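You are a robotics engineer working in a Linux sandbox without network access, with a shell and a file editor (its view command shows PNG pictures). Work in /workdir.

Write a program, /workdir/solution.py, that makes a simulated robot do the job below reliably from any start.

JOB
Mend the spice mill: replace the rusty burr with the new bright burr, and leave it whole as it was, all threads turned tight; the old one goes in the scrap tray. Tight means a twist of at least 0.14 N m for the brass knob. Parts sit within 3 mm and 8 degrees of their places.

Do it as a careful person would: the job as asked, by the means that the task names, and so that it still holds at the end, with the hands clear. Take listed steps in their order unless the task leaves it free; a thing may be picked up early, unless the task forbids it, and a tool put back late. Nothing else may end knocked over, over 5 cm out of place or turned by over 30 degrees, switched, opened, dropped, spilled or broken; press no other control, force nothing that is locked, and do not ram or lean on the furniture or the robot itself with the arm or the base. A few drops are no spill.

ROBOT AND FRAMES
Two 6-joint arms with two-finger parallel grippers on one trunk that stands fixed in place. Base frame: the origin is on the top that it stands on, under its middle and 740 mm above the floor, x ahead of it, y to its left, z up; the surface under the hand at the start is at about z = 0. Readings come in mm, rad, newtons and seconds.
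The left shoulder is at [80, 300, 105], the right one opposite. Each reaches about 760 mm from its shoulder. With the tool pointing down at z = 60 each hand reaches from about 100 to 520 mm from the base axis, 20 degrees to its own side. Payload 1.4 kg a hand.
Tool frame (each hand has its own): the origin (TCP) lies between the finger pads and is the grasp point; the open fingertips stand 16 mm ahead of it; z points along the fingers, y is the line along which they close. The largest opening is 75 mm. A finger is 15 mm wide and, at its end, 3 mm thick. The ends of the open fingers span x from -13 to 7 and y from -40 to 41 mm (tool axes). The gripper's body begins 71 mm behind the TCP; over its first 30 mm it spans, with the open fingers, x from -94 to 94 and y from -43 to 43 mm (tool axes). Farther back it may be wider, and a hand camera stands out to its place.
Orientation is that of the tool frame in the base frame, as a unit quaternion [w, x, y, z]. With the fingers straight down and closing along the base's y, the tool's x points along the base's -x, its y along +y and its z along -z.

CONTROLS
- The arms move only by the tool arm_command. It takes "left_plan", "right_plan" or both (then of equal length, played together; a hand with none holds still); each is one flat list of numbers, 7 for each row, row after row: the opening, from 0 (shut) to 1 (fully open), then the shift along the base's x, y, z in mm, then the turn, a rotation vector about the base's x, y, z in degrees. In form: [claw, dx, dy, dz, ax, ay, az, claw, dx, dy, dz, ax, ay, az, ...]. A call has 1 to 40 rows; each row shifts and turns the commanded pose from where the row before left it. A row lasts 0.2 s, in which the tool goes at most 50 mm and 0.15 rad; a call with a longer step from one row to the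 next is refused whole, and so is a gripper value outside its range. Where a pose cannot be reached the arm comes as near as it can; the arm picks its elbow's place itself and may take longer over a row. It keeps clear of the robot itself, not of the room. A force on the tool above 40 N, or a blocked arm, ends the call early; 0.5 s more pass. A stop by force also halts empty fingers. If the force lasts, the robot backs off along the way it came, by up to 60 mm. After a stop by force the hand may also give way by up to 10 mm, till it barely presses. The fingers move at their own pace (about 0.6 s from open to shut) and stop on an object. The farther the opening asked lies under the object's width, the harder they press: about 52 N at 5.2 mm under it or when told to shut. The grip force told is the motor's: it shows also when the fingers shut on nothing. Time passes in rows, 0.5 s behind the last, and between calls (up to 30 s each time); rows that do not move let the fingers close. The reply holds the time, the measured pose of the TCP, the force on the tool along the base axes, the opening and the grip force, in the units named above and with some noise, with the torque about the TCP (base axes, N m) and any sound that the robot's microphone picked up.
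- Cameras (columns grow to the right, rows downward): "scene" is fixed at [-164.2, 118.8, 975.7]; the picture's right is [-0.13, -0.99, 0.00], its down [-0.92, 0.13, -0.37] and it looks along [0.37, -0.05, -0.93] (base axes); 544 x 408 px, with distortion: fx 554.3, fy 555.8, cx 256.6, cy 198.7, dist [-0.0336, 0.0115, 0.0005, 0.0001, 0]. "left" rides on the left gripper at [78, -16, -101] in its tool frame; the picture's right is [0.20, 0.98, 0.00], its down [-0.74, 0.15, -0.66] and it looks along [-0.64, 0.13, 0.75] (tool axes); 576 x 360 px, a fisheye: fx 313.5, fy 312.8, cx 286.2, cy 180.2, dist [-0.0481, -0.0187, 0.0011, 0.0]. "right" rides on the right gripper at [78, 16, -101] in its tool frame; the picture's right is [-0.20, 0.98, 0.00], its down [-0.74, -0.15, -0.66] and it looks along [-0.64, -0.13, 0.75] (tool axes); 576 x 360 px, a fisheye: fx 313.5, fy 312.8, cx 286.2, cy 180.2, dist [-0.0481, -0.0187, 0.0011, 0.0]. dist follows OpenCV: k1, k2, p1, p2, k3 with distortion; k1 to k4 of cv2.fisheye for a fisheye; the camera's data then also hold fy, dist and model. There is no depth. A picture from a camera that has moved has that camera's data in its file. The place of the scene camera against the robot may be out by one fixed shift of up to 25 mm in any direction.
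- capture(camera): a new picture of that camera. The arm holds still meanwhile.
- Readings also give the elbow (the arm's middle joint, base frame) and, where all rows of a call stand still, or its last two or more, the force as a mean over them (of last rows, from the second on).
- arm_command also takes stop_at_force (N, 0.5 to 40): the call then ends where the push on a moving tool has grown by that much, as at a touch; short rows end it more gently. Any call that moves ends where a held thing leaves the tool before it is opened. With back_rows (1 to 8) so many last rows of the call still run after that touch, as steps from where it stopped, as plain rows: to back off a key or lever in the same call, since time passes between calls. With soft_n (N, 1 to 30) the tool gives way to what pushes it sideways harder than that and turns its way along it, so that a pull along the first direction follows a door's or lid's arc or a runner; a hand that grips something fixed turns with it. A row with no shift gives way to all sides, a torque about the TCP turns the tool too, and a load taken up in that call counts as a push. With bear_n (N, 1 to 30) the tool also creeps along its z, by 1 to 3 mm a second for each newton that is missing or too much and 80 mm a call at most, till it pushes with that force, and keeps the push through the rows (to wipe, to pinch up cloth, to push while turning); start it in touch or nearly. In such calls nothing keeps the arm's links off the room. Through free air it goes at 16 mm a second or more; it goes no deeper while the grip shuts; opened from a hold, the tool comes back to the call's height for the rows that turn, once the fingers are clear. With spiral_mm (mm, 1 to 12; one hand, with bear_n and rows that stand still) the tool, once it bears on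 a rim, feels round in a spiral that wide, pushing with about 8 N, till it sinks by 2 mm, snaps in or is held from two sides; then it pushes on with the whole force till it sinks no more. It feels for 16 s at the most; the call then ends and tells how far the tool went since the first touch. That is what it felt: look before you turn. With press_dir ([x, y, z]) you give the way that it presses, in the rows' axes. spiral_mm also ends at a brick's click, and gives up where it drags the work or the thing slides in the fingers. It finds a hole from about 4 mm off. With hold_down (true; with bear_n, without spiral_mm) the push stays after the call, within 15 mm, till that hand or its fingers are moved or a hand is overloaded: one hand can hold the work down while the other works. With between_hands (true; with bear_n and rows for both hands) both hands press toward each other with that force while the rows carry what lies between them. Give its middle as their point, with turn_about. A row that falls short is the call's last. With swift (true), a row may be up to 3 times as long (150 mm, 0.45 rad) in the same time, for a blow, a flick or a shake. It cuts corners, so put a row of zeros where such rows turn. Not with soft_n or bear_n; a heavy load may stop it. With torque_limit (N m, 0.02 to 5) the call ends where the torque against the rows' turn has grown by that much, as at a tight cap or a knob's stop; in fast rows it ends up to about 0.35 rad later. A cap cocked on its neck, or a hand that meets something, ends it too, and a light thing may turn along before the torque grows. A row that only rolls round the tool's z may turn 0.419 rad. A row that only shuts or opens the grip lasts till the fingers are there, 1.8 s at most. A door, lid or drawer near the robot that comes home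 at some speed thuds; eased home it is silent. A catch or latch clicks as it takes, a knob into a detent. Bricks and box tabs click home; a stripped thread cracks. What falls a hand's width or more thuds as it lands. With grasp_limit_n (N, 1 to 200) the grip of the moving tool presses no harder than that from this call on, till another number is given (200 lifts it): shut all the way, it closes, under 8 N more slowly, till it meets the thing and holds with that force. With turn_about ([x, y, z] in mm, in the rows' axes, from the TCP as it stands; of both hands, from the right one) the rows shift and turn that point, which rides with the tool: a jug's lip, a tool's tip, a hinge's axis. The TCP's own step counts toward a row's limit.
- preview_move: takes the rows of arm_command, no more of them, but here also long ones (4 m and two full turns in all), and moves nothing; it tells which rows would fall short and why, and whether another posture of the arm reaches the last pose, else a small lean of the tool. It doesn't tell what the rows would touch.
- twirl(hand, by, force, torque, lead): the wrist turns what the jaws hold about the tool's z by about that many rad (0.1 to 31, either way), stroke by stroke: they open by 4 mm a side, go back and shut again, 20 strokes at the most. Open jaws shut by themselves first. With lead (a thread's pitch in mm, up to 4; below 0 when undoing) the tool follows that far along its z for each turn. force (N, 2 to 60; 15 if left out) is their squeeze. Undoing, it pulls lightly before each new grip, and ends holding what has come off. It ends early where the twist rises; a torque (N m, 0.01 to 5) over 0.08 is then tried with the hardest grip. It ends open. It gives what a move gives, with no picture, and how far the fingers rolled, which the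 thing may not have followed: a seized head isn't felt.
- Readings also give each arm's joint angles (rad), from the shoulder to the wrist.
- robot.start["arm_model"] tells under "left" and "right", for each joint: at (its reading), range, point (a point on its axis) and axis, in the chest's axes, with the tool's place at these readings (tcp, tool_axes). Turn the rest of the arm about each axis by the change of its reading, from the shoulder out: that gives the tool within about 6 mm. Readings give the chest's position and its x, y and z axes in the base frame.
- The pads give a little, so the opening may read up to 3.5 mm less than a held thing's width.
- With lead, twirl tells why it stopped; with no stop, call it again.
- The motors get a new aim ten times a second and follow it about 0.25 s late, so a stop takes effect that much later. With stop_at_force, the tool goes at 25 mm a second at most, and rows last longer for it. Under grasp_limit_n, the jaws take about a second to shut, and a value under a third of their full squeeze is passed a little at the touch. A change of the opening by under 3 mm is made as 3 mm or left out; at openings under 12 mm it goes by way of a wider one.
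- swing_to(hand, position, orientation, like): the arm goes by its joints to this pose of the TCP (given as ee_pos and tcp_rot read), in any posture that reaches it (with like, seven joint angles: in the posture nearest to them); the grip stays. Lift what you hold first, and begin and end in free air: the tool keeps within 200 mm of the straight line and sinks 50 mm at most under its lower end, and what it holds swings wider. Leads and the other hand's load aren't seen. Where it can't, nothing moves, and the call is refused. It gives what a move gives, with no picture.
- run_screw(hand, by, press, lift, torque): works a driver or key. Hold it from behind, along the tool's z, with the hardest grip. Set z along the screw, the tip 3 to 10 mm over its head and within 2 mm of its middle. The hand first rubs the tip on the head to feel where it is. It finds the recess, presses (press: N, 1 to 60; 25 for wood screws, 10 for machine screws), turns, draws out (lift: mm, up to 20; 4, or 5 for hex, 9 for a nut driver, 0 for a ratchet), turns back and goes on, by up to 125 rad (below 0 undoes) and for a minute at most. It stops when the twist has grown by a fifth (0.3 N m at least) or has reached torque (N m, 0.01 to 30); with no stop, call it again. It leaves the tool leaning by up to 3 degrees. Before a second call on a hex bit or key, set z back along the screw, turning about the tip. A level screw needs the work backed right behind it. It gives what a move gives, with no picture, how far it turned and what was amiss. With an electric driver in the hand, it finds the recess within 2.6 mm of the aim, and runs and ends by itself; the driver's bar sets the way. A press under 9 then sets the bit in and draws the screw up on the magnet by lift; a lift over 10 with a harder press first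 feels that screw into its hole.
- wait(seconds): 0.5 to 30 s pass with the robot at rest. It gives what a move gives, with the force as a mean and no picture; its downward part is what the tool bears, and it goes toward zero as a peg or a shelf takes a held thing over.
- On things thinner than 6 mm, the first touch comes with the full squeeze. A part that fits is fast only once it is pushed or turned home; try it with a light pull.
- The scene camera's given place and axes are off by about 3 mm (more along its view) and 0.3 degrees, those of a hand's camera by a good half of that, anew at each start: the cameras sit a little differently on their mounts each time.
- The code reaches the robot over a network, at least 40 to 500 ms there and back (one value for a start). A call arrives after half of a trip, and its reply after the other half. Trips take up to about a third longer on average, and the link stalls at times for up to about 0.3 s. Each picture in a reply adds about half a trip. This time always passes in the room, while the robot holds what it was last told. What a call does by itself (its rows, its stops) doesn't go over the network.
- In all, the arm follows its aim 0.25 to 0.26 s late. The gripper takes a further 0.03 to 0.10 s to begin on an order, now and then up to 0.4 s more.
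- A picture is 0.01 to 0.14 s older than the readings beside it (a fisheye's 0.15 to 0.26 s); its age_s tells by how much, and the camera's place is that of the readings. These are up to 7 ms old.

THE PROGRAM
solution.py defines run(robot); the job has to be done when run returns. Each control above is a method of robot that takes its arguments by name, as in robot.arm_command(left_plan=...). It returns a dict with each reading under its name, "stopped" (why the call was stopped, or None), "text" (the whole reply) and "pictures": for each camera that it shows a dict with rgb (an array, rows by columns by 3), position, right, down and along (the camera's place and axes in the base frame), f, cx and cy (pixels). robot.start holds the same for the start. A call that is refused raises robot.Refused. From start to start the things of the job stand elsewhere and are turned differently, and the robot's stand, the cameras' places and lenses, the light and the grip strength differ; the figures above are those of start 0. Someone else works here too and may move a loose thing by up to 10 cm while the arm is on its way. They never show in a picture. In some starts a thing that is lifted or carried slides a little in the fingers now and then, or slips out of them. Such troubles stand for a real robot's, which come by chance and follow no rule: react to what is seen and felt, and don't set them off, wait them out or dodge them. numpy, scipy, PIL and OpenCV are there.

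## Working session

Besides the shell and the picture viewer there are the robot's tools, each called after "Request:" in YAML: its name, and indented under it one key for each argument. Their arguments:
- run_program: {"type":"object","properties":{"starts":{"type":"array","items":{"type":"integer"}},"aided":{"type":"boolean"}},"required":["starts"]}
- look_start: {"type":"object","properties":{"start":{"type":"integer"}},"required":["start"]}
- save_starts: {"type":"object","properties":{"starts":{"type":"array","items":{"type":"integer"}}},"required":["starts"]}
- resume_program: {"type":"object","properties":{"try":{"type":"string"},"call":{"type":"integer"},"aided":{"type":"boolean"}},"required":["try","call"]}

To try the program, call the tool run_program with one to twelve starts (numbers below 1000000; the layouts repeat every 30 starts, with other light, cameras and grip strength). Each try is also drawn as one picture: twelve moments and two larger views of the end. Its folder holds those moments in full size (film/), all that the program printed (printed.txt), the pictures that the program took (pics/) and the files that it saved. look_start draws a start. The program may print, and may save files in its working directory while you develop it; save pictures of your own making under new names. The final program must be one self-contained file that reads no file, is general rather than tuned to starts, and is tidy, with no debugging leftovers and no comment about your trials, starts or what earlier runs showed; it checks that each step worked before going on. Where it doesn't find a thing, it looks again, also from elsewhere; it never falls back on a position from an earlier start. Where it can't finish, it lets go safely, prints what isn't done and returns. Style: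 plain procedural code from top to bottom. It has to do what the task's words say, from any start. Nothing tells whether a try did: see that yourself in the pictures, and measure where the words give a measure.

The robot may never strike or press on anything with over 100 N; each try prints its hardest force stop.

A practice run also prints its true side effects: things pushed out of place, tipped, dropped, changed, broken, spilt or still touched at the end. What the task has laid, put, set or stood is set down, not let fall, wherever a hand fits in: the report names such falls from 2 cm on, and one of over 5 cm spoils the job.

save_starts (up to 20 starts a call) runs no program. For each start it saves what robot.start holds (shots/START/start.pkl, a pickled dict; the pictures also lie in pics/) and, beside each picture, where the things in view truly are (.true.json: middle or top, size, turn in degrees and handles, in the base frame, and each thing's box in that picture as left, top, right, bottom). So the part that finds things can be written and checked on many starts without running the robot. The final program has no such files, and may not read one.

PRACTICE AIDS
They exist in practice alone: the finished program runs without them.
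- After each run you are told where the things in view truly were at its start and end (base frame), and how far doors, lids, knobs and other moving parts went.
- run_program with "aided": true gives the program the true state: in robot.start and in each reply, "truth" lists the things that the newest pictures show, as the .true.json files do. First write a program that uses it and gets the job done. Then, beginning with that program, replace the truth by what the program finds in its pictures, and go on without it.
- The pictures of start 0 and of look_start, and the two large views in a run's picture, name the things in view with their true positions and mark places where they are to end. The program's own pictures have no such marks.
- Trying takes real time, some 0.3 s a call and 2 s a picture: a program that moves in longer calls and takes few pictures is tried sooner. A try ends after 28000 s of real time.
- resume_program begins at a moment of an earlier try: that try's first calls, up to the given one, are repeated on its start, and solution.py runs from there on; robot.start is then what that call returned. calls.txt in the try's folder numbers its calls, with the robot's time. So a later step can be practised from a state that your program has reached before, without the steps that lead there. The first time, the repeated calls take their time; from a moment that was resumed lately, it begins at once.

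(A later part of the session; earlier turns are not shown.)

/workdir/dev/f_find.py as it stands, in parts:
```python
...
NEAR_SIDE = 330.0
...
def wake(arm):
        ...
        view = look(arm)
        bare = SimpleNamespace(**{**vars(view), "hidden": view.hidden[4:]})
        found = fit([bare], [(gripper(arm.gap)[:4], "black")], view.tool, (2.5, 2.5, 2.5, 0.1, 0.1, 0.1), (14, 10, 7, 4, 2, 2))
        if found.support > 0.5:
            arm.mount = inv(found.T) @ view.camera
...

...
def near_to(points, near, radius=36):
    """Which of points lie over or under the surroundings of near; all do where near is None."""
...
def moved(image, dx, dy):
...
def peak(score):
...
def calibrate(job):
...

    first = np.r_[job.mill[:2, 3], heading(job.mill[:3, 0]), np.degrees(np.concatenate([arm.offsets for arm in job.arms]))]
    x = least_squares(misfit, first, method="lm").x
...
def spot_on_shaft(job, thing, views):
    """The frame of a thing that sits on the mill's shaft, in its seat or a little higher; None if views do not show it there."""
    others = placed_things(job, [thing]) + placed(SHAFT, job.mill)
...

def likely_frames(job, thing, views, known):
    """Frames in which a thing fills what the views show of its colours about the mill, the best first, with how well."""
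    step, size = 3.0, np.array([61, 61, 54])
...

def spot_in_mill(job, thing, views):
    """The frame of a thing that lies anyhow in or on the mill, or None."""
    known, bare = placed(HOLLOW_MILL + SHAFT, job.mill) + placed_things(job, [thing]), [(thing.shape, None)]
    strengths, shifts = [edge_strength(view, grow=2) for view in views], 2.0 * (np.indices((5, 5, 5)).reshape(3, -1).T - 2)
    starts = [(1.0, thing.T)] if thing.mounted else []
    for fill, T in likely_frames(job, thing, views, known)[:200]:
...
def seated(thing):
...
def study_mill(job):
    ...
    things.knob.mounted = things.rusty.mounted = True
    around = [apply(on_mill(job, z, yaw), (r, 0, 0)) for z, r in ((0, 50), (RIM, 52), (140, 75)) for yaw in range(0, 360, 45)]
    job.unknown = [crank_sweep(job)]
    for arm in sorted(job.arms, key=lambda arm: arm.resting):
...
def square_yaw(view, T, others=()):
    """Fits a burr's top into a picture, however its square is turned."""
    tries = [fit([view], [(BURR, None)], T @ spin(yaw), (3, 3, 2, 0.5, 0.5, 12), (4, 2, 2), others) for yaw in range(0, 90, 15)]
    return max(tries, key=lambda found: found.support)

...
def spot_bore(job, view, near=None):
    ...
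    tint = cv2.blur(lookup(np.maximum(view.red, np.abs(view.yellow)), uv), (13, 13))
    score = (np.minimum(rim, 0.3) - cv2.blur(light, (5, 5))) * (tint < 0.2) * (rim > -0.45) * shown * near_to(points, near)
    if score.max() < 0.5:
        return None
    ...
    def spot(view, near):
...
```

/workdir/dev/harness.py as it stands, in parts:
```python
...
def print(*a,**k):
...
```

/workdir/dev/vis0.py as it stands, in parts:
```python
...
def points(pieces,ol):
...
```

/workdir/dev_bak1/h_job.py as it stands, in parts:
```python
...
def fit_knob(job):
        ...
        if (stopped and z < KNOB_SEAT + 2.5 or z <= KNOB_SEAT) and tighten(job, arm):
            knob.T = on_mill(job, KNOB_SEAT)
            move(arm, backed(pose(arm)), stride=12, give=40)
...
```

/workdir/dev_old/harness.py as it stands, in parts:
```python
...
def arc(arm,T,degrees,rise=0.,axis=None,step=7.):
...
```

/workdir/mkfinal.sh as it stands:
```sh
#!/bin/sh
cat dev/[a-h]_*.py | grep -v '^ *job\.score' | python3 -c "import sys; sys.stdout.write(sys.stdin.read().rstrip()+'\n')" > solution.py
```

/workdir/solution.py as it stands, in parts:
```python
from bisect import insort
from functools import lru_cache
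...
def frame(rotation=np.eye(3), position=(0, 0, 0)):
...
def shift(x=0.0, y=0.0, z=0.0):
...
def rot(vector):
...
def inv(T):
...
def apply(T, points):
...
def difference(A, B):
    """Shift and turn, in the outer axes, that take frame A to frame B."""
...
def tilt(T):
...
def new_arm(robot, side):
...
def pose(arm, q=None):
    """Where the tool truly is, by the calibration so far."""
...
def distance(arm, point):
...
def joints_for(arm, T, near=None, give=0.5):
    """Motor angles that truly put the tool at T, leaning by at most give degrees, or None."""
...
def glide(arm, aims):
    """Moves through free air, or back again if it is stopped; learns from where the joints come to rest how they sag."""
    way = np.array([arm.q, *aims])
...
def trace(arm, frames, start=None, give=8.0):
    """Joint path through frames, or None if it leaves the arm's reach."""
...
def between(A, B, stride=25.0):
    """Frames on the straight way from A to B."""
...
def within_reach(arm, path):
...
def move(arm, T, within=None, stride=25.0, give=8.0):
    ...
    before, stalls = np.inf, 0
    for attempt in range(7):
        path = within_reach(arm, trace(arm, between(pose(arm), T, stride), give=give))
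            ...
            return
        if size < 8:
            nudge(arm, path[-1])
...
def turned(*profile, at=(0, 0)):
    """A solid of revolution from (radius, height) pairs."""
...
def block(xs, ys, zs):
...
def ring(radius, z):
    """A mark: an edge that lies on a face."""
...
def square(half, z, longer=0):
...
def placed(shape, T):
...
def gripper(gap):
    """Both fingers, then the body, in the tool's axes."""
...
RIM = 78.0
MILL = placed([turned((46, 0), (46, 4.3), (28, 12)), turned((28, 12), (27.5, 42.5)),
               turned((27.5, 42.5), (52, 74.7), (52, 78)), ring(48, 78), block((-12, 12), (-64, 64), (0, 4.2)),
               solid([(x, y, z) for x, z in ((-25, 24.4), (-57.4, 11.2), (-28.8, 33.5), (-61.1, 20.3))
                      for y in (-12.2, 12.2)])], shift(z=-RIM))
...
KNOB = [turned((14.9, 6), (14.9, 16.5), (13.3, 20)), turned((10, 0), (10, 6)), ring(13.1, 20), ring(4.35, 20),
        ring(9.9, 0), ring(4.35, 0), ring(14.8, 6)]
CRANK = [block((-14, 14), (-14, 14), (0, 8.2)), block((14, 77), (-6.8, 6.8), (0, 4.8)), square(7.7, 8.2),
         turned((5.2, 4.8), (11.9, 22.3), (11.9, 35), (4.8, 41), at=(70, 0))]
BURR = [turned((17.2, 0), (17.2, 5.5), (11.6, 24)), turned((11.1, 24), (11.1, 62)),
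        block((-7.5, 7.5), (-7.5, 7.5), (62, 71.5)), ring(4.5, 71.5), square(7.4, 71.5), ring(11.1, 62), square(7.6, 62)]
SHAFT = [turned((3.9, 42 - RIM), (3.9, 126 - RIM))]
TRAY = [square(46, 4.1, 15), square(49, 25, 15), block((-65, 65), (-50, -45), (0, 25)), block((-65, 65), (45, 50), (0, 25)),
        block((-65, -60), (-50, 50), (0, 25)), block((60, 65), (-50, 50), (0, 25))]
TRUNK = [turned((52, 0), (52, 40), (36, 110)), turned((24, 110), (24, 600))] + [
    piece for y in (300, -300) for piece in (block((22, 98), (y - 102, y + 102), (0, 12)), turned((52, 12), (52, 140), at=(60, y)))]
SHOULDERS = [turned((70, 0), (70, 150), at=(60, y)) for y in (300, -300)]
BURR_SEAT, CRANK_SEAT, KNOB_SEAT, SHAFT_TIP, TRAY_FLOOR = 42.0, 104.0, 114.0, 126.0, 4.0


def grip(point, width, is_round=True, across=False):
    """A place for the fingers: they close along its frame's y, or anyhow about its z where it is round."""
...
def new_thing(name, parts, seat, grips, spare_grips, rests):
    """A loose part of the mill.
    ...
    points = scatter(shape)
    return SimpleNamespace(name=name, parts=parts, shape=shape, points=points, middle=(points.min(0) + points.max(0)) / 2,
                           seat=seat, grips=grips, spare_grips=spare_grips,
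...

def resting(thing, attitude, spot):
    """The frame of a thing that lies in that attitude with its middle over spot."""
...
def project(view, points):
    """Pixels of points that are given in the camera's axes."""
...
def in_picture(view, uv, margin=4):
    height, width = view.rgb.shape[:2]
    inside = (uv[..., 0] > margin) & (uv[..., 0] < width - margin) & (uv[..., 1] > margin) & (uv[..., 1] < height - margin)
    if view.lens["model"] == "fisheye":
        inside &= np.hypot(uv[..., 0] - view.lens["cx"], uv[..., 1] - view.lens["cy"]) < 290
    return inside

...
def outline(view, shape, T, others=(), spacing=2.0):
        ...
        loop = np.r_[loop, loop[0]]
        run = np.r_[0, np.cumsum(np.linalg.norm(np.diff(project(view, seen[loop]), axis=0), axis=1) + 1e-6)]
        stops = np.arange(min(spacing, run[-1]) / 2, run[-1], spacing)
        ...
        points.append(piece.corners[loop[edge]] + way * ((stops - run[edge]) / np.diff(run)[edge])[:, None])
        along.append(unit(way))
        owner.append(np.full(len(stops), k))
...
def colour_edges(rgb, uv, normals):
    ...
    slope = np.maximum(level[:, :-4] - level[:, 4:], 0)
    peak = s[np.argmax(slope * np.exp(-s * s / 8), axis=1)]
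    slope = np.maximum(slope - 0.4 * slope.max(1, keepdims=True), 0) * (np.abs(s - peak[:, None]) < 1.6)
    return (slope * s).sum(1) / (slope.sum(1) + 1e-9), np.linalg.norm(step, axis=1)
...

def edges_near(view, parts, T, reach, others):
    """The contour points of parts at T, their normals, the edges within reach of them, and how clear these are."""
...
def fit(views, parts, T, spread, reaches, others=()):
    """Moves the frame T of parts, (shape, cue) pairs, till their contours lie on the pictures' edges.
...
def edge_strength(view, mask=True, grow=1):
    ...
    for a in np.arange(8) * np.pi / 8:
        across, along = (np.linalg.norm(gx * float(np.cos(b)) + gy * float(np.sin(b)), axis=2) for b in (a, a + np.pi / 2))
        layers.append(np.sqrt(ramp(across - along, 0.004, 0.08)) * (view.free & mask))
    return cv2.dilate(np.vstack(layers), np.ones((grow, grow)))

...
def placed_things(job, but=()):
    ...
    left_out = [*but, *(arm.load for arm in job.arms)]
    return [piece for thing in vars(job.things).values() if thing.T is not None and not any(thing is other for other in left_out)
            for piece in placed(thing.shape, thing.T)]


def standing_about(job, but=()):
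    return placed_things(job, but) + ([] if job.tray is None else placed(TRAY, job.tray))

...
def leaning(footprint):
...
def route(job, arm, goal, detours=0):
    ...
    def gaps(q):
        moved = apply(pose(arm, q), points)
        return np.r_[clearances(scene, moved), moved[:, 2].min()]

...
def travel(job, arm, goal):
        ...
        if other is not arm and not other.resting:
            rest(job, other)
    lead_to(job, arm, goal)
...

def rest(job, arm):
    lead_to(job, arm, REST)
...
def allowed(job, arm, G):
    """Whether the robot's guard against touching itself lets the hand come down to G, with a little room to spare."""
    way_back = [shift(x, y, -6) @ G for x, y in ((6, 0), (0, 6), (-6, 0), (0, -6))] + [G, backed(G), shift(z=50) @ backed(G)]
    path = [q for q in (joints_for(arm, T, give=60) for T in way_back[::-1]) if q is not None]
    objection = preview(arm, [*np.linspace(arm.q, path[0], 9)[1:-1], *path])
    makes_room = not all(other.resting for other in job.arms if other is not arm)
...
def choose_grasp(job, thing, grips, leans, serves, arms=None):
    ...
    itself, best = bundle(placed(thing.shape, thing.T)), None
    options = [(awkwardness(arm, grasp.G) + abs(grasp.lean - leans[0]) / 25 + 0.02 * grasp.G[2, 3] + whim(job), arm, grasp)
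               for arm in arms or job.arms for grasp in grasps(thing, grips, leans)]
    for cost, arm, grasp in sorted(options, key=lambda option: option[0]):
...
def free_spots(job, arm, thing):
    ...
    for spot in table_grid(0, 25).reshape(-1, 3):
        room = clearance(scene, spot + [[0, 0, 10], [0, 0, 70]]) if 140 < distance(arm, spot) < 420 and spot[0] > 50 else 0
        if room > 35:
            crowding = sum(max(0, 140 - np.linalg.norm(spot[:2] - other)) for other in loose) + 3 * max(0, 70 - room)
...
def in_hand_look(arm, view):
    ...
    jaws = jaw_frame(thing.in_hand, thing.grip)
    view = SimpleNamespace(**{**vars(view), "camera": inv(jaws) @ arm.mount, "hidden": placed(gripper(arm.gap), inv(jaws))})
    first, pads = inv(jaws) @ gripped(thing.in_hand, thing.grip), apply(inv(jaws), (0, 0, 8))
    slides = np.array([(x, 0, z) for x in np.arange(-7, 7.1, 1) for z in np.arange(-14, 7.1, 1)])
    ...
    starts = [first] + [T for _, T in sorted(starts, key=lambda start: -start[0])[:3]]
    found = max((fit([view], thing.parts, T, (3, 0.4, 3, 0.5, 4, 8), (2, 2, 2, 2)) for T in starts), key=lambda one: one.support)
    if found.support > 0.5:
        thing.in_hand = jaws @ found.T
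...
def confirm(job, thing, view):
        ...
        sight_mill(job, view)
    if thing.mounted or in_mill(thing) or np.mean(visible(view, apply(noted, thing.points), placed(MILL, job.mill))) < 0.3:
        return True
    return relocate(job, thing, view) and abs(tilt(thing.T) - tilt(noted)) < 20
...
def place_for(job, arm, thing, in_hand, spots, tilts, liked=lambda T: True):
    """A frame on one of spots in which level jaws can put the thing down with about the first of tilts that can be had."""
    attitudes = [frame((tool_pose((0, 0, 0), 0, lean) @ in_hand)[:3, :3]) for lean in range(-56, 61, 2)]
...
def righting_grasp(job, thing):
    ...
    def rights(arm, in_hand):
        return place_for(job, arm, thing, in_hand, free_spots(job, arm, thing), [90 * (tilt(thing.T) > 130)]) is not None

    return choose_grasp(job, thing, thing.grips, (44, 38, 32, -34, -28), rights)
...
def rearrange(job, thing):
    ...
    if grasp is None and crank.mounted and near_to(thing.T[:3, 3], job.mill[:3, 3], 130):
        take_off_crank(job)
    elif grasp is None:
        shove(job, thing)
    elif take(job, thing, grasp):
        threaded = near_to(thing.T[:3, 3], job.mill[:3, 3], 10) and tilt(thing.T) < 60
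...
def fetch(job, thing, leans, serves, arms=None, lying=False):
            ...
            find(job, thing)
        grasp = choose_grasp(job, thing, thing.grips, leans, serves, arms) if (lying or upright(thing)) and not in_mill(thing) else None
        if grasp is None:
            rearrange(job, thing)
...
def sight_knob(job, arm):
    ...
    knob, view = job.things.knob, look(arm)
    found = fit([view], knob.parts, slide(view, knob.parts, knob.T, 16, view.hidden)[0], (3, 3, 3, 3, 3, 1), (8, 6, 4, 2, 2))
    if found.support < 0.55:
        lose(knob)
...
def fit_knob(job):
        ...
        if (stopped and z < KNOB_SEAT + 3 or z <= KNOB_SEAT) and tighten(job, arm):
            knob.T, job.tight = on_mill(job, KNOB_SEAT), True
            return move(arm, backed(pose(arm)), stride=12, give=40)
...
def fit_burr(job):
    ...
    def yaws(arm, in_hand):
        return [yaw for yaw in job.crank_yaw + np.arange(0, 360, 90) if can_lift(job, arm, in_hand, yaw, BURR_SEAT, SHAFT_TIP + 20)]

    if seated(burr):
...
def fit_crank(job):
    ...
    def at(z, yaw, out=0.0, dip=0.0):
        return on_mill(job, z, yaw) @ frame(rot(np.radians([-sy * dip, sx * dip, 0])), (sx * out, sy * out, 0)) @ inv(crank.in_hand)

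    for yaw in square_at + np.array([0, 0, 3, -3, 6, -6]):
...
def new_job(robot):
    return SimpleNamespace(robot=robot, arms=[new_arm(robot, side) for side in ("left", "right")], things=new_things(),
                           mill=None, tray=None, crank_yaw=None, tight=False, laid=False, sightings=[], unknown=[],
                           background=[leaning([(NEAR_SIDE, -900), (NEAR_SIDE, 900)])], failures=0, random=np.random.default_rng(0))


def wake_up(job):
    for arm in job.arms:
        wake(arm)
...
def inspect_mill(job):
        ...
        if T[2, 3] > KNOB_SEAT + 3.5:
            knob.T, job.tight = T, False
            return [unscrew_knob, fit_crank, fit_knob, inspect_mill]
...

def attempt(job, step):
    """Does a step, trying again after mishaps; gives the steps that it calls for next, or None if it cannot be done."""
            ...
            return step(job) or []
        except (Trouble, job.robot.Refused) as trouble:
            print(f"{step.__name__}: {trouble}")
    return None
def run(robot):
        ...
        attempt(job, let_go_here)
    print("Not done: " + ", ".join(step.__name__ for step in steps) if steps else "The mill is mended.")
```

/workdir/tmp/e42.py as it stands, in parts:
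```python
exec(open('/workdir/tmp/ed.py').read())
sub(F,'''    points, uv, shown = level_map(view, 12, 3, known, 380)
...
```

```bash
cd /workdir; cat > tmp/e43.py <<'EOF'
exec(open('/workdir/tmp/ed.py').read())
import re
sub(A,"from bisect import insort",'''"""Mends the spice mill: swaps the rusty burr for the bright one and puts the mill together again.

Everything is found by fitting the things' shapes into the pictures of the hand cameras. The mill, which is bolted
down, also serves to learn where the hands truly are. Knob and crank wait on the table while the burrs are swapped.
Each step is checked by sight or by feel; a part that has been lost or moved is looked for and taken up again.
"""

from bisect import insort''')
sub(B,'''    """Moves through free air, or back again if it is stopped; learns from where the joints come to rest how they sag."""''',
'''    """Moves through free air, and back again if it is stopped. Where the joints come to rest tells how they sag."""''')
cut(B,"    for attempt in range(7):","        if size < 8:",'''    for count in range(7):
        path = within_reach(arm, trace(arm, between(pose(arm), T, stride), give=give))
        error = difference(pose(arm), pose(arm, path[-1]))
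        size = max(np.linalg.norm(error[:3]), 80 * np.linalg.norm(error[3:]))
        stalls += size > max(2.0, 0.8 * before)
        if (count and within is None) or (within and size < within + 0.1 * count) or stalls > 1:
            return
''')
cut(C,"BURR = [turned","SHOULDERS =",'''BURR = [turned((17.2, 0), (17.2, 5.5), (11.6, 24)), turned((11.1, 24), (11.1, 62)),
        block((-7.5, 7.5), (-7.5, 7.5), (62, 71.5)),
        ring(4.5, 71.5), square(7.4, 71.5), ring(11.1, 62), square(7.6, 62)]
SHAFT = [turned((3.9, 42 - RIM), (3.9, 126 - RIM))]
TRAY = [square(46, 4.1, 15), square(49, 25, 15),
        block((-65, 65), (-50, -45), (0, 25)), block((-65, 65), (45, 50), (0, 25)),
        block((-65, -60), (-50, 50), (0, 25)), block((60, 65), (-50, 50), (0, 25))]
TRUNK = [turned((52, 0), (52, 40), (36, 110)), turned((24, 110), (24, 600))] + [
    piece for y in (300, -300)
    for piece in (block((22, 98), (y - 102, y + 102), (0, 12)), turned((52, 12), (52, 140), at=(60, y)))]
''')
sub(C,"def grip(point","def new_grip(point")
cut(C,"    return SimpleNamespace(name=name, parts","def resting(",'''    return SimpleNamespace(name=name, parts=parts, shape=shape, points=points, seat=seat,
                           middle=(points.min(0) + points.max(0)) / 2, grips=grips, spare_grips=spare_grips,
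                           rests=[frame(rot(np.radians(turn))) for turn in [(0, 0, 0), *rests]],
                           T=None, mounted=False, last_seen=None, in_hand=None, grip=None, width=None)


def new_things():
    burr = (BURR_SEAT, [new_grip((0, 0, 48), 22), new_grip((0, 0, 57), 22)],
            [new_grip((0, 0, 5), 34), new_grip((0, 0, 34), 22), new_grip((0, 0, 78), 18)], [(0, 96.5, 0)])
    return SimpleNamespace(
        knob=new_thing("knob", [(KNOB, "brass")], KNOB_SEAT, [new_grip((0, 0, 12), 30)],
                       [new_grip((0, 0, 10), 20, is_round=False, across=True)], [(0, 47, 0), (0, 90, 0), (0, 180, 0)]),
        crank=new_thing("crank", [(CRANK[:3], "black"), (CRANK[3:], "wood")], CRANK_SEAT,
                        [new_grip((0, 0, 4), 28, is_round=False), new_grip((70, 0, 29), 24)],
                        [new_grip((0, 0, 4), 8, is_round=False, across=True), new_grip((36, 0, 2.4), 14, is_round=False)],
                        [(79, 6, 0), (-79, 6, 0), (91, 0, 0), (-91, 0, 0), (130, -56, 0), (-130, -56, 0),
                         (0, -157.5, 0)]),
        rusty=new_thing("rusty burr", [(BURR, "rust")], *burr),
        bright=new_thing("bright burr", [(BURR, "steel")], *burr))


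''')
sub(C,'''                        [new_grip((0, 0, 4), 8, is_round=False, across=True), new_grip((36, 0, 2.4), 14, is_round=False)],
''','''                        [new_grip((0, 0, 4), 8, is_round=False, across=True),
                         new_grip((36, 0, 2.4), 14, is_round=False)],
''')
cut(D,"    inside = (uv[..., 0] > margin)","    return inside",'''    u, v = uv[..., 0], uv[..., 1]
    inside = (u > margin) & (u < width - margin) & (v > margin) & (v < height - margin)
    if view.lens["model"] == "fisheye":
        inside &= np.hypot(u - view.lens["cx"], v - view.lens["cy"]) < 290
''')
sub(D,'''        across, along = (np.linalg.norm(gx * float(np.cos(b)) + gy * float(np.sin(b)), axis=2) for b in (a, a + np.pi / 2))
''','''        across, along = (np.linalg.norm(gx * float(np.cos(b)) + gy * float(np.sin(b)), axis=2)
                         for b in (a, a + np.pi / 2))
''')
cut(D,"        run = np.r_[0","        along.append",'''        arc = np.r_[0, np.cumsum(np.linalg.norm(np.diff(project(view, seen[loop]), axis=0), axis=1) + 1e-6)]
        stops = np.arange(min(spacing, arc[-1]) / 2, arc[-1], spacing)
        edge = np.searchsorted(arc, stops) - 1
        way = np.diff(piece.corners[loop], axis=0)[edge]
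        points.append(piece.corners[loop[edge]] + way * ((stops - arc[edge]) / np.diff(arc)[edge])[:, None])
''')
sub(D,"    peak = s[","    steepest = s["); sub(D,"s - peak[:, None]","s - steepest[:, None]")
cut(E,"    return [piece for thing in vars(job.things).values() if thing.T is not None and not any","def standing_about",'''    return [piece for thing in vars(job.things).values()
            if thing.T is not None and not any(thing is other for other in left_out)
            for piece in placed(thing.shape, thing.T)]


''')
sub(E,'''        moved = apply(pose(arm, q), points)
        return np.r_[clearances(scene, moved), moved[:, 2].min()]''','''        there = apply(pose(arm, q), points)
        return np.r_[clearances(scene, there), there[:, 2].min()]''')
sub(E,'''    way_back = [shift(x, y, -6) @ G for x, y in ((6, 0), (0, 6), (-6, 0), (0, -6))] + [G, backed(G), shift(z=50) @ backed(G)]
    path = [q for q in (joints_for(arm, T, give=60) for T in way_back[::-1]) if q is not None]
''','''    way = [shift(z=50) @ backed(G), backed(G), G] + [shift(x, y, -6) @ G for x, y in ((0, -6), (-6, 0), (0, 6), (6, 0))]
    path = [q for q in (joints_for(arm, T, give=60) for T in way) if q is not None]
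''')
sub(E,'''    options = [(awkwardness(arm, grasp.G) + abs(grasp.lean - leans[0]) / 25 + 0.02 * grasp.G[2, 3] + whim(job), arm, grasp)
               for arm in arms or job.arms for grasp in grasps(thing, grips, leans)]''','''    options = [(awkwardness(arm, grasp.G) + abs(grasp.lean - leans[0]) / 25 + 0.02 * grasp.G[2, 3] + whim(job),
                arm, grasp) for arm in arms or job.arms for grasp in grasps(thing, grips, leans)]''')
sub(E,'''        room = clearance(scene, spot + [[0, 0, 10], [0, 0, 70]]) if 140 < distance(arm, spot) < 420 and spot[0] > 50 else 0
''','''        handy = 140 < distance(arm, spot) < 420 and spot[0] > 50
        room = clearance(scene, spot + [[0, 0, 10], [0, 0, 70]]) if handy else 0
''')
sub(E,"def rest(job","def retire(job"); sub(E,"            rest(job, other)","            retire(job, other)"); sub(H,"            rest(job, arm)","            retire(job, arm)")
sub(F,'''        found = fit([bare], [(gripper(arm.gap)[:4], "black")], view.tool, (2.5, 2.5, 2.5, 0.1, 0.1, 0.1), (14, 10, 7, 4, 2, 2))
''','''        fingers = [(gripper(arm.gap)[:4], "black")]
        found = fit([bare], fingers, view.tool, (2.5, 2.5, 2.5, 0.1, 0.1, 0.1), (14, 10, 7, 4, 2, 2))
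''')
sub(F,"np.degrees(np.concatenate([arm.offsets for arm in job.arms]))]","np.degrees([arm.offsets for arm in job.arms]).ravel()]")
sub(F,'''"""The frame of a thing that sits on the mill's shaft, in its seat or a little higher; None if views do not show it there."""''','''"""The frame of a thing that views show on the mill's shaft, in its seat or a little higher; or None."""''')
sub(F,'''"""Frames in which a thing fills what the views show of its colours about the mill, the best first, with how well."""''','''"""Frames in which a thing fills what views show of its colours about the mill, best first, with how well."""''')
s=open('/workdir/dev/f_find.py').read(); i=s.index('def likely_frames'); j=s.index('def spot_in_mill'); open('/workdir/dev/f_find.py','w').write(s[:i]+re.sub(r'\bplaces\b','spots',s[i:j])+s[j:])
sub(F,'''    strengths, shifts = [edge_strength(view, grow=2) for view in views], 2.0 * (np.indices((5, 5, 5)).reshape(3, -1).T - 2)
''','''    strengths = [edge_strength(view, grow=2) for view in views]
    shifts = 2.0 * (np.indices((5, 5, 5)).reshape(3, -1).T - 2)
''')
sub(F,"((0, 50), (RIM, 52), (140, 75)) for yaw in range(0, 360, 45)]","((0, 50), (RIM, 52), (140, 75))\n              for yaw in range(0, 360, 45)]")
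sub(F,"(4, 2, 2), others) for yaw in range(0, 90, 15)]","(4, 2, 2), others)\n             for yaw in range(0, 90, 15)]")
sub(F,'''    score = (np.minimum(rim, 0.3) - cv2.blur(light, (5, 5))) * (tint < 0.2) * (rim > -0.45) * shown * near_to(points, near)
''','''    possible = (tint < 0.2) & (rim > -0.45) & shown & near_to(points, near)
    score = (np.minimum(rim, 0.3) - cv2.blur(light, (5, 5))) * possible
''')
sub(G,'''    view = SimpleNamespace(**{**vars(view), "camera": inv(jaws) @ arm.mount, "hidden": placed(gripper(arm.gap), inv(jaws))})
''','''    view = changed(view, camera=inv(jaws) @ arm.mount, hidden=placed(gripper(arm.gap), inv(jaws)))
''')
sub(F,'''bare = SimpleNamespace(**{**vars(view), "hidden": view.hidden[4:]})''','''bare = changed(view, hidden=view.hidden[4:])''')
sub(D,'''def edges_near(''','''def changed(view, **changes):
    return SimpleNamespace(**{**vars(view), **changes})


def edges_near(''')
sub(G,"(2, 2, 2, 2)) for T in starts), key=lambda one: one.support)","(2, 2, 2, 2)) for T in starts),\n                key=lambda one: one.support)")
sub(G,'''    if thing.mounted or in_mill(thing) or np.mean(visible(view, apply(noted, thing.points), placed(MILL, job.mill))) < 0.3:
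''','''    hidden = np.mean(visible(view, apply(noted, thing.points), placed(MILL, job.mill))) < 0.3
    if thing.mounted or in_mill(thing) or hidden:
''')
sub(G,'''"""A frame on one of spots in which level jaws can put the thing down with about the first of tilts that can be had."""''','''"""A frame on one of spots in which level jaws can put the thing down, with the first of tilts that can be had."""''')
sub(G,'''        return place_for(job, arm, thing, in_hand, free_spots(job, arm, thing), [90 * (tilt(thing.T) > 130)]) is not None
''','''        wanted = 90 if tilt(thing.T) > 130 else 0
        return place_for(job, arm, thing, in_hand, free_spots(job, arm, thing), [wanted]) is not None
''')
sub(G,'''        grasp = choose_grasp(job, thing, thing.grips, leans, serves, arms) if (lying or upright(thing)) and not in_mill(thing) else None
''','''        ready = (lying or upright(thing)) and not in_mill(thing)
        grasp = choose_grasp(job, thing, thing.grips, leans, serves, arms) if ready else None
''')
sub(H,'''    found = fit([view], knob.parts, slide(view, knob.parts, knob.T, 16, view.hidden)[0], (3, 3, 3, 3, 3, 1), (8, 6, 4, 2, 2))
''','''    T = slide(view, knob.parts, knob.T, 16, view.hidden)[0]
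    found = fit([view], knob.parts, T, (3, 3, 3, 3, 3, 1), (8, 6, 4, 2, 2))
''')
sub(H,"np.arange(0, 360, 90) if can_lift(","np.arange(0, 360, 90)\n                if can_lift(")
sub(H,'''        return on_mill(job, z, yaw) @ frame(rot(np.radians([-sy * dip, sx * dip, 0])), (sx * out, sy * out, 0)) @ inv(crank.in_hand)
''','''        askew = frame(rot(np.radians([-sy * dip, sx * dip, 0])), (sx * out, sy * out, 0))
        return on_mill(job, z, yaw) @ askew @ inv(crank.in_hand)
''')
cut(H,"    return SimpleNamespace(robot=robot, arms","def wake_up",'''    return SimpleNamespace(robot=robot, arms=[new_arm(robot, side) for side in ("left", "right")], things=new_things(),
                           mill=None, tray=None, crank_yaw=None, laid=False, sightings=[], unknown=[],
                           background=[leaning([(NEAR_SIDE, -900), (NEAR_SIDE, 900)])],
                           failures=0, random=np.random.default_rng(0))


''')
sub(H,"knob.T, job.tight = on_mill(job, KNOB_SEAT), True","knob.T = on_mill(job, KNOB_SEAT)")
sub(H,"knob.T, job.tight = T, False","knob.T = T")
sub(H,'''    take_off_crank(job)
    square_at''','''    take_off_crank(job)
    if not seated(burr):
        return [fit_burr, fit_crank]
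    square_at''')
sub(H,"except (Trouble, job.robot.Refused) as trouble:","except (Trouble, job.robot.Refused, np.linalg.LinAlgError) as trouble:")
sub(H,'''            print(f"{step.__name__}: {trouble}")''','''            print(f"{title(step)}: {trouble}")''')
sub(H,'''def attempt(job, step):''','''def title(step):
    return step.__name__.replace("_", " ")


def attempt(job, step):''')
sub(H,'''", ".join(step.__name__ for step in steps)''','''", ".join(map(title, steps))''')
EOF
python3 tmp/e43.py; ./mkfinal.sh; awk 'length>120{print FILENAME":"FNR": "length": "$0}' solution.py | cut -c1-200; python3 tmp/lint.py; grep -n "rest(" dev/harness.py dev/ex18.py tmp/fake*.py | head; OMP_NUM_THREADS=1 timeout 550 python3 tmp/fake.py 20 27 0.1 2>&1 | tail
```

```text
unused top ['run'] dups []
turned UNDEFINED {'at'}
attr unread set()
20 calls 278 rows 2336 pics 55 takes 8 minc (13.7, 21, 166) cpu 49 DROP knob [145. -77.  15.] 90 x1 | DROP crank [243.  -5.  18.] 142 x1 | DROP rusty burr [ 208. -256.    0.] 0 x1 | fit knob: no hand can get at the knob where it lies x8 | Not done: fit knob, inspect mill, inspect tray x1
24 calls 395 rows 3372 pics 67 takes 11 minc (2.4, 3, 275) cpu 32 DROP knob [167.  92.  15.] 90 x1 | DROP crank [159. 141.  14.] 91 x1 | DROP rusty burr [304.  22.   0.] 0 x1
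good 7 of 8
```

```bash
cd /workdir; OMP_NUM_THREADS=1 python3 tmp/c30.py 20 0.1; S=knob OMP_NUM_THREADS=1 timeout 500 python3 tmp/fake2.py 0 89 2>&1 | tail -20
```

```text
['DROP knob [145. -77.  15.] 90', 'unscrew knob: the knob slipped out of the fingers', 'DROP crank [243.  -5.  18.] 142', 'take off crank: the crank slipped out of the fingers', 'DROP rusty burr [ 208. -256.    0.] 0'] ['take crank right [185. -20. 120.] l0 t0', 'take rusty burr right [185. -20.  90.] l20 t0', 'take rusty burr right [ 208. -256.   48.] l15 t0', 'take bright burr left [312. 240.  48.] l18 t0', 'take crank left [317.   7.  18.] l15 t142', 'take crank right [344. -35.  46.] l32 t91', 'take crank right [ 277. -251.   16.] l0 t0', 'take crank right [185. -20. 120.] l0 t0']
mill [185. -20.  78.] tray [ 196. -136.    0.] {'knob': (array([145., -77.,  15.]), 90, 162), 'crank': (array([ 293., -248.,    0.]), 0, -167), 'rusty burr': (array([ 196., -136.,    4.]), 0, 66), 'bright burr': (array([185., -20.,  42.]), 0, -90)}
7 takes 1 minc (21.9, 3, 26) cpu 10 DROP knob [111. -90.  15.] 90 r92 x1 | step: no hand can get at the knob where it lies x2
10 takes 1 minc (31.8, 3, 18) cpu 8 DROP knob [148. 180.   7.] 47 r56 x1 | step: no hand can get at the knob where it lies x2
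20 takes 1 minc (-1.7, 3, 282) cpu 100 DROP knob [107.  10.   7.] 47 r86 x1 | step: the knob cannot be taken up x2
37 takes 4 minc (-5.9, 13, 18) cpu 11 DROP knob [ 78. -77.  15.] 90 r130 x1
40 takes 2 minc (-5.3, 3, 16) cpu 3 DROP knob [119.  96.   0.] 0 r71 x1
42 takes 3 minc (-1.6, 3, 18) cpu 6 DROP knob [307. -90.  20.] 180 r73 x1
47 takes 1 minc (33.2, 6, 11) cpu 7 DROP knob [201. -82.  20.] 180 r70 x1 | step: no hand can get at the knob where it lies x2
57 takes 1 minc (32.3, 3, 18) cpu 8 DROP knob [254.  37.  15.] 90 r57 x1 | step: no hand can get at the knob where it lies x2
good 85 of 90 [ 0 13 24 39  9  4  0  0  0  0  0  0  0  0  0  0  0  0  0  0  0  0  0  0
  1]
```

View /workdir/tmp/m.png

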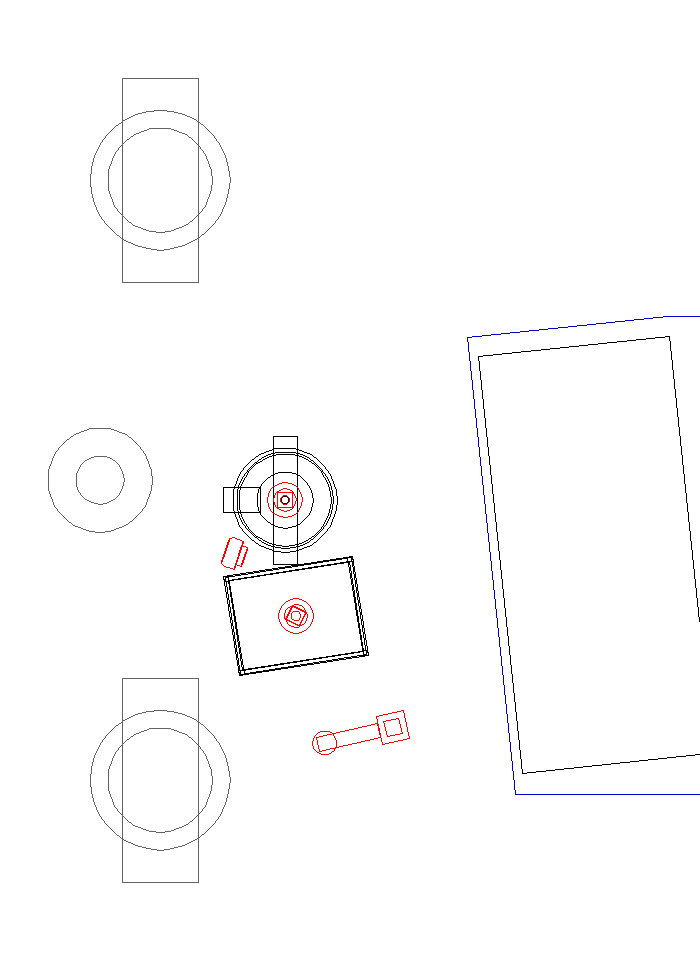

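```bash
cd /workdir; ./mkfinal.sh; cp solution.py tmp/final_044.py; grep -n "job.score\|dbg\|truth\|open(" solution.py
```

```text
(no output)
```

Request:
run_program:
  starts: [400,401,402,403,404,405,406,407,408,409,410,411]

```text
start 400: the program ran to its end; ended at 1025 s after 384 calls; force stops 0; side effects: none; picture: runs/044_start400/film.png
truly, at the start (base frame, mm): bright burr middle [245.0, 328.0, 36.0], turned -45.0 degrees; mill crank middle [185.0, 95.0, 123.0], turned -90.0 degrees; brass knob middle [185.0, 130.0, 124.0], turned -90.0 degrees; rusty burr middle [185.0, 130.0, 78.0], turned -90.0 degrees; scrap tray top [190.0, -70.0, 4.0], turned -90.0 degrees; mill leaflet middle [515.0, 3.0, 133.0], turned -104.0 degrees; scrap tray middle [190.0, -70.0, 13.0], turned -90.0 degrees
truly, at the end (base frame, mm): bright burr middle [185.0, 131.0, 78.0], turned 179.0 degrees; mill crank middle [185.0, 96.0, 123.0], turned -91.0 degrees; brass knob middle [185.0, 130.0, 124.0], turned -116.0 degrees; rusty burr middle [192.0, -68.0, 40.0], turned -41.0 degrees; scrap tray top [190.0, -70.0, 4.0], turned -90.0 degrees; scrap tray middle [190.0, -70.0, 13.0], turned -90.0 degrees; grooved post middle [210.0, -780.0, 76.0], turned -90.0 degrees; grooved post middle [270.0, -780.0, 76.0], turned -90.0 degrees
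The mill is mended.

start 401: the simulator could not run this start; take another

start 402: the program ran to its end; ended at 1032 s after 377 calls; force stops 0; side effects: none; picture: runs/044_start402/film.png
truly, at the start (base frame, mm): bright burr middle [243.0, 82.0, 36.0], turned 139.0 degrees; mill crank middle [235.0, -105.0, 123.0], turned -90.0 degrees; brass knob middle [235.0, -70.0, 124.0], turned -90.0 degrees; rusty burr middle [235.0, -70.0, 78.0], turned -90.0 degrees; scrap tray top [261.0, -201.0, 4.0], turned 100.0 degrees; scrap tray middle [261.0, -201.0, 13.0], turned 100.0 degrees; mill leaflet middle [603.0, -12.0, 133.0], turned -89.0 degrees
truly, at the end (base frame, mm): bright burr middle [235.0, -69.0, 78.0], turned 179.0 degrees; mill crank middle [234.0, -105.0, 123.0], turned -92.0 degrees; brass knob middle [235.0, -70.0, 124.0], turned -78.0 degrees; rusty burr middle [260.0, -197.0, 40.0], turned 176.0 degrees; scrap tray top [261.0, -201.0, 4.0], turned 100.0 degrees; scrap tray middle [261.0, -201.0, 13.0], turned 100.0 degrees
fit burr: a place is out of the left arm's reach
The mill is mended.

start 403: the program ran to its end; ended at 949 s after 344 calls; force stops 0; side effects: none; picture: runs/044_start403/film.png
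truly, at the start (base frame, mm): bright burr middle [289.0, 57.0, 36.0], turned 107.0 degrees; mill crank middle [185.0, 45.0, 123.0], turned -90.0 degrees; brass knob middle [185.0, 80.0, 124.0], turned -90.0 degrees; rusty burr middle [185.0, 80.0, 78.0], turned -90.0 degrees; scrap tray top [190.0, -120.0, 4.0], turned -90.0 degrees; mill leaflet middle [487.0, 117.0, 133.0], turned -78.0 degrees; scrap tray middle [190.0, -120.0, 13.0], turned -90.0 degrees
truly, at the end (base frame, mm): bright burr middle [185.0, 80.0, 78.0], turned 90.0 degrees; mill crank middle [186.0, 45.0, 123.0], turned -90.0 degrees; brass knob middle [185.0, 80.0, 124.0], turned -51.0 degrees; rusty burr middle [193.0, -116.0, 40.0], turned -38.0 degrees; scrap tray top [190.0, -120.0, 4.0], turned -90.0 degrees; scrap tray middle [190.0, -120.0, 13.0], turned -90.0 degrees; mill leaflet middle [487.0, 117.0, 133.0], turned -78.0 degrees
The mill is mended.

start 404: the program ran to its end; ended at 986 s after 372 calls; force stops 0; side effects: none; picture: runs/044_start404/film.png
truly, at the start (base frame, mm): bright burr middle [95.0, 16.0, 36.0], turned 51.0 degrees; mill crank middle [235.0, -5.0, 123.0], turned -90.0 degrees; brass knob middle [235.0, 30.0, 124.0], turned -90.0 degrees; rusty burr middle [235.0, 30.0, 78.0], turned -90.0 degrees; scrap tray top [255.0, -111.0, 4.0], turned -140.0 degrees; mill leaflet middle [548.0, 135.0, 133.0], turned -105.0 degrees; scrap tray middle [255.0, -111.0, 13.0], turned -140.0 degrees
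truly, at the end (base frame, mm): bright burr middle [235.0, 30.0, 78.0], turned 89.0 degrees; mill crank middle [235.0, -5.0, 123.0], turned -91.0 degrees; brass knob middle [235.0, 30.0, 124.0], turned -76.0 degrees; rusty burr middle [257.0, -117.0, 40.0], turned -62.0 degrees; scrap tray top [255.0, -111.0, 4.0], turned -140.0 degrees; scrap tray middle [255.0, -111.0, 13.0], turned -140.0 degrees; mill leaflet middle [548.0, 135.0, 133.0], turned -105.0 degrees
The mill is mended.

start 405: the program ran to its end; ended at 1083 s after 372 calls; force stops 0; side effects: none; picture: runs/044_start405/film.png
truly, at the start (base frame, mm): bright burr middle [254.0, -13.0, 36.0], turned -12.0 degrees; mill crank middle [185.0, 45.0, 123.0], turned -90.0 degrees; brass knob middle [185.0, 80.0, 124.0], turned -90.0 degrees; rusty burr middle [185.0, 80.0, 78.0], turned -90.0 degrees; scrap tray top [190.0, -120.0, 4.0], turned -90.0 degrees; scrap tray middle [190.0, -120.0, 13.0], turned -90.0 degrees; mill leaflet middle [511.0, 17.0, 133.0], turned -96.0 degrees
truly, at the end (base frame, mm): bright burr middle [185.0, 80.0, 78.0], turned 3.0 degrees; mill crank middle [187.0, 45.0, 123.0], turned -87.0 degrees; brass knob middle [185.0, 80.0, 124.0], turned -69.0 degrees; rusty burr middle [192.0, -122.0, 40.0], turned -42.0 degrees; scrap tray top [190.0, -120.0, 4.0], turned -90.0 degrees; scrap tray middle [190.0, -120.0, 13.0], turned -90.0 degrees
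The mill is mended.

start 406: the program ran to its end; ended at 986 s after 370 calls; force stops 0; side effects: none; picture: runs/044_start406/film.png
truly, at the start (base frame, mm): bright burr middle [337.0, 192.0, 36.0], turned -127.0 degrees; mill crank middle [235.0, -5.0, 123.0], turned -90.0 degrees; brass knob middle [235.0, 30.0, 124.0], turned -90.0 degrees; rusty burr middle [235.0, 30.0, 78.0], turned -90.0 degrees; scrap tray top [279.0, -93.0, 4.0], turned 117.0 degrees; scrap tray middle [279.0, -93.0, 13.0], turned 117.0 degrees; mill leaflet middle [518.0, -6.0, 133.0], turned -94.0 degrees
truly, at the end (base frame, mm): bright burr middle [235.0, 31.0, 78.0], turned 179.0 degrees; mill crank middle [235.0, -4.0, 123.0], turned -91.0 degrees; brass knob middle [235.0, 30.0, 124.0], turned -53.0 degrees; rusty burr middle [284.0, -93.0, 40.0], turned -60.0 degrees; scrap tray top [279.0, -93.0, 4.0], turned 117.0 degrees; scrap tray middle [279.0, -93.0, 13.0], turned 117.0 degrees
The mill is mended.

start 407: the program ran to its end; ended at 1007 s after 395 calls; force stops 0; side effects: none; picture: runs/044_start407/film.png
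truly, at the start (base frame, mm): bright burr middle [228.0, 140.0, 36.0], turned -116.0 degrees; mill crank middle [235.0, -55.0, 123.0], turned -90.0 degrees; brass knob middle [235.0, -20.0, 124.0], turned -90.0 degrees; rusty burr middle [235.0, -20.0, 78.0], turned -90.0 degrees; scrap tray top [198.0, -157.0, 4.0], turned 95.0 degrees; scrap tray middle [198.0, -157.0, 13.0], turned 95.0 degrees; mill leaflet middle [528.0, 83.0, 133.0], turned -73.0 degrees
truly, at the end (base frame, mm): bright burr middle [235.0, -20.0, 78.0], turned -90.0 degrees; mill crank middle [236.0, -55.0, 123.0], turned -90.0 degrees; brass knob middle [235.0, -20.0, 124.0], turned -53.0 degrees; rusty burr middle [202.0, -156.0, 40.0], turned -164.0 degrees; scrap tray top [198.0, -157.0, 4.0], turned 95.0 degrees; scrap tray middle [198.0, -157.0, 13.0], turned 95.0 degrees
The mill is mended.

start 408: the program ran to its end; ended at 1067 s after 415 calls; force stops 0; side effects: none; picture: runs/044_start408/film.png
truly, at the start (base frame, mm): bright burr middle [297.0, 73.0, 36.0], turned 78.0 degrees; mill crank middle [185.0, 45.0, 123.0], turned -90.0 degrees; brass knob middle [185.0, 80.0, 124.0], turned -90.0 degrees; rusty burr middle [185.0, 80.0, 78.0], turned -90.0 degrees; scrap tray top [190.0, -120.0, 4.0], turned -90.0 degrees; mill leaflet middle [488.0, -39.0, 133.0], turned -86.0 degrees; scrap tray middle [190.0, -120.0, 13.0], turned -90.0 degrees
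truly, at the end (base frame, mm): bright burr middle [185.0, 80.0, 78.0], turned 90.0 degrees; mill crank middle [185.0, 45.0, 123.0], turned -91.0 degrees; brass knob middle [185.0, 80.0, 124.0], turned 95.0 degrees; rusty burr middle [192.0, -122.0, 40.0], turned -39.0 degrees; scrap tray top [190.0, -120.0, 4.0], turned -90.0 degrees; scrap tray middle [190.0, -120.0, 13.0], turned -90.0 degrees
fit knob: the knob slipped out of the fingers
The mill is mended.

start 409: the program ran to its end; ended at 1013 s after 357 calls; force stops 0; side effects: none; picture: runs/044_start409/film.png
truly, at the start (base frame, mm): bright burr middle [79.0, 120.0, 36.0], turned -71.0 degrees; mill crank middle [235.0, 45.0, 123.0], turned -90.0 degrees; brass knob middle [235.0, 80.0, 124.0], turned -90.0 degrees; rusty burr middle [235.0, 80.0, 78.0], turned -90.0 degrees; scrap tray top [240.0, -120.0, 4.0], turned -90.0 degrees; mill leaflet middle [518.0, 58.0, 133.0], turned -107.0 degrees; scrap tray middle [240.0, -120.0, 13.0], turned -90.0 degrees
truly, at the end (base frame, mm): bright burr middle [235.0, 80.0, 78.0], turned -91.0 degrees; mill crank middle [234.0, 45.0, 123.0], turned -91.0 degrees; brass knob middle [235.0, 80.0, 124.0], turned -66.0 degrees; rusty burr middle [242.0, -120.0, 40.0], turned -51.0 degrees; scrap tray top [240.0, -120.0, 4.0], turned -90.0 degrees; scrap tray middle [240.0, -120.0, 13.0], turned -90.0 degrees
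The mill is mended.

start 410: the program ran to its end; ended at 1144 s after 403 calls; force stops 0; side effects: none; picture: runs/044_start410/film.png
truly, at the start (base frame, mm): bright burr middle [312.0, 240.0, 36.0], turned 52.0 degrees; mill crank middle [185.0, -55.0, 123.0], turned -90.0 degrees; brass knob middle [185.0, -20.0, 124.0], turned -90.0 degrees; rusty burr middle [185.0, -20.0, 78.0], turned -90.0 degrees; scrap tray top [196.0, -136.0, 4.0], turned 9.0 degrees; mill leaflet middle [496.0, -75.0, 133.0], turned -84.0 degrees; scrap tray middle [196.0, -136.0, 13.0], turned 9.0 degrees
truly, at the end (base frame, mm): bright burr middle [185.0, -20.0, 78.0], turned 2.0 degrees; mill crank middle [187.0, -55.0, 123.0], turned -89.0 degrees; brass knob middle [185.0, -20.0, 124.0], turned -60.0 degrees; rusty burr middle [197.0, -140.0, 40.0], turned -43.0 degrees; scrap tray top [196.0, -136.0, 4.0], turned 9.0 degrees; scrap tray middle [196.0, -136.0, 13.0], turned 9.0 degrees; mill leaflet middle [496.0, -75.0, 133.0], turned -84.0 degrees
The mill is mended.

start 411: the program ran to its end; ended at 943 s after 364 calls; force stops 0; side effects: none; picture: runs/044_start411/film.png
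truly, at the start (base frame, mm): bright burr middle [121.0, 53.0, 36.0], turned 96.0 degrees; mill crank middle [235.0, -5.0, 123.0], turned -90.0 degrees; brass knob middle [235.0, 30.0, 124.0], turned -90.0 degrees; rusty burr middle [235.0, 30.0, 78.0], turned -90.0 degrees; scrap tray top [240.0, -170.0, 4.0], turned -90.0 degrees; scrap tray middle [240.0, -170.0, 13.0], turned -90.0 degrees; mill leaflet middle [533.0, -11.0, 133.0], turned -75.0 degrees
truly, at the end (base frame, mm): bright burr middle [235.0, 30.0, 78.0], turned 89.0 degrees; mill crank middle [235.0, -5.0, 123.0], turned -91.0 degrees; brass knob middle [235.0, 30.0, 124.0], turned -166.0 degrees; rusty burr middle [242.0, -173.0, 40.0], turned -35.0 degrees; scrap tray top [240.0, -170.0, 4.0], turned -90.0 degrees; scrap tray middle [240.0, -170.0, 13.0], turned -90.0 degrees
The mill is mended.
```

View /workdir/runs/044_start408/film.png

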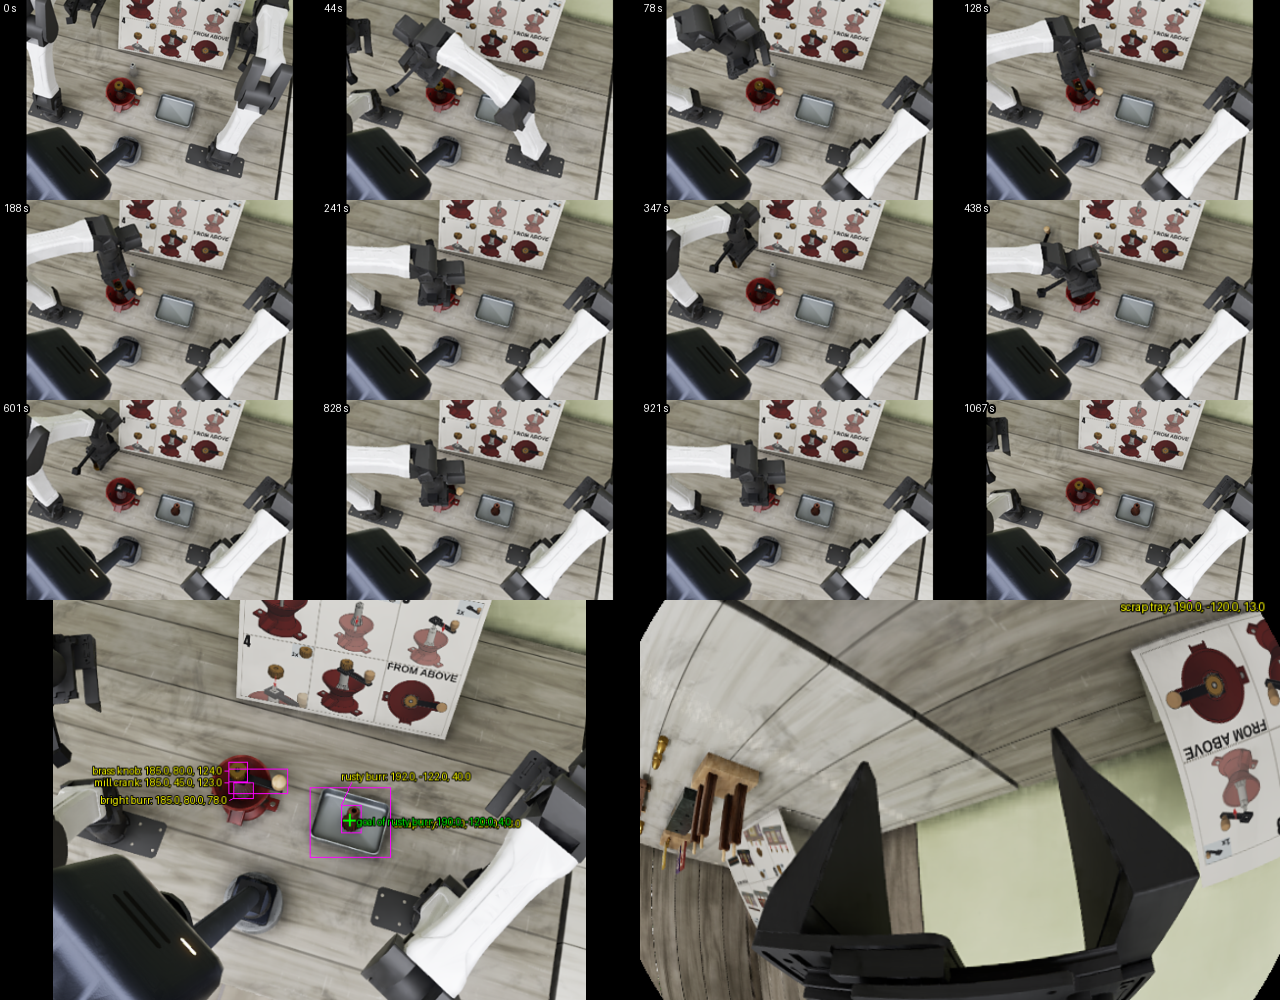

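```bash
cd /workdir; grep -l turn_crank runs/*/dbg.txt; grep -h -A1 "== inspect_mill" runs/04[0-3]*/dbg.txt | grep -o "= <.*score" | awk '{print $5, $10}' | tr '\n' ';'; echo; cat runs/044_start402/printed.txt; grep -n -i "reach\|stopped" runs/044_start402/calls.txt | head; head -5 runs/044_start402/calls.txt | cut -c1-200
```

```text
runs/026_start0/dbg.txt
runs/026_start1/dbg.txt
runs/026_start13/dbg.txt
y-91.8 123.0];y-89.9 123.0];y-89.7 123.0];y-91.9 123.0];y-86.1 123.0];y-90.5 123.0];y-91.5 123.0];y-89.7 123.0];y-92.0 123.0];y-91.0 123.0];y-91.2 123.0];y-90.2 123.0];y-93.2 123.0];y-87.2 123.0];y-91.0 123.0];y-90.7 123.0];y-91.4 123.0];y-91.8 123.0];y-90.5 123.0];y-90.3 123.0];y-89.1 123.0];y-88.2 123.0];y-90.7 123.0];y-90.3 123.0];y-89.7 123.0];y-91.7 123.0];y-90.5 123.0];y-88.7 123.0];y-91.5 123.0];y-91.6 123.0];y-93.0 123.0];y-91.0 123.0];y-90.3 123.0];y-92.4 123.0];y-91.7 123.0];y-91.7 123.0];y-90.6 123.0];
fit burr: a place is out of the left arm's reach
The mill is mended.
1 2.3 s arm_command
2 4.6 s arm_command
3 4.8 s capture
4 7.9 s arm_command
5 10.2 s arm_command
```

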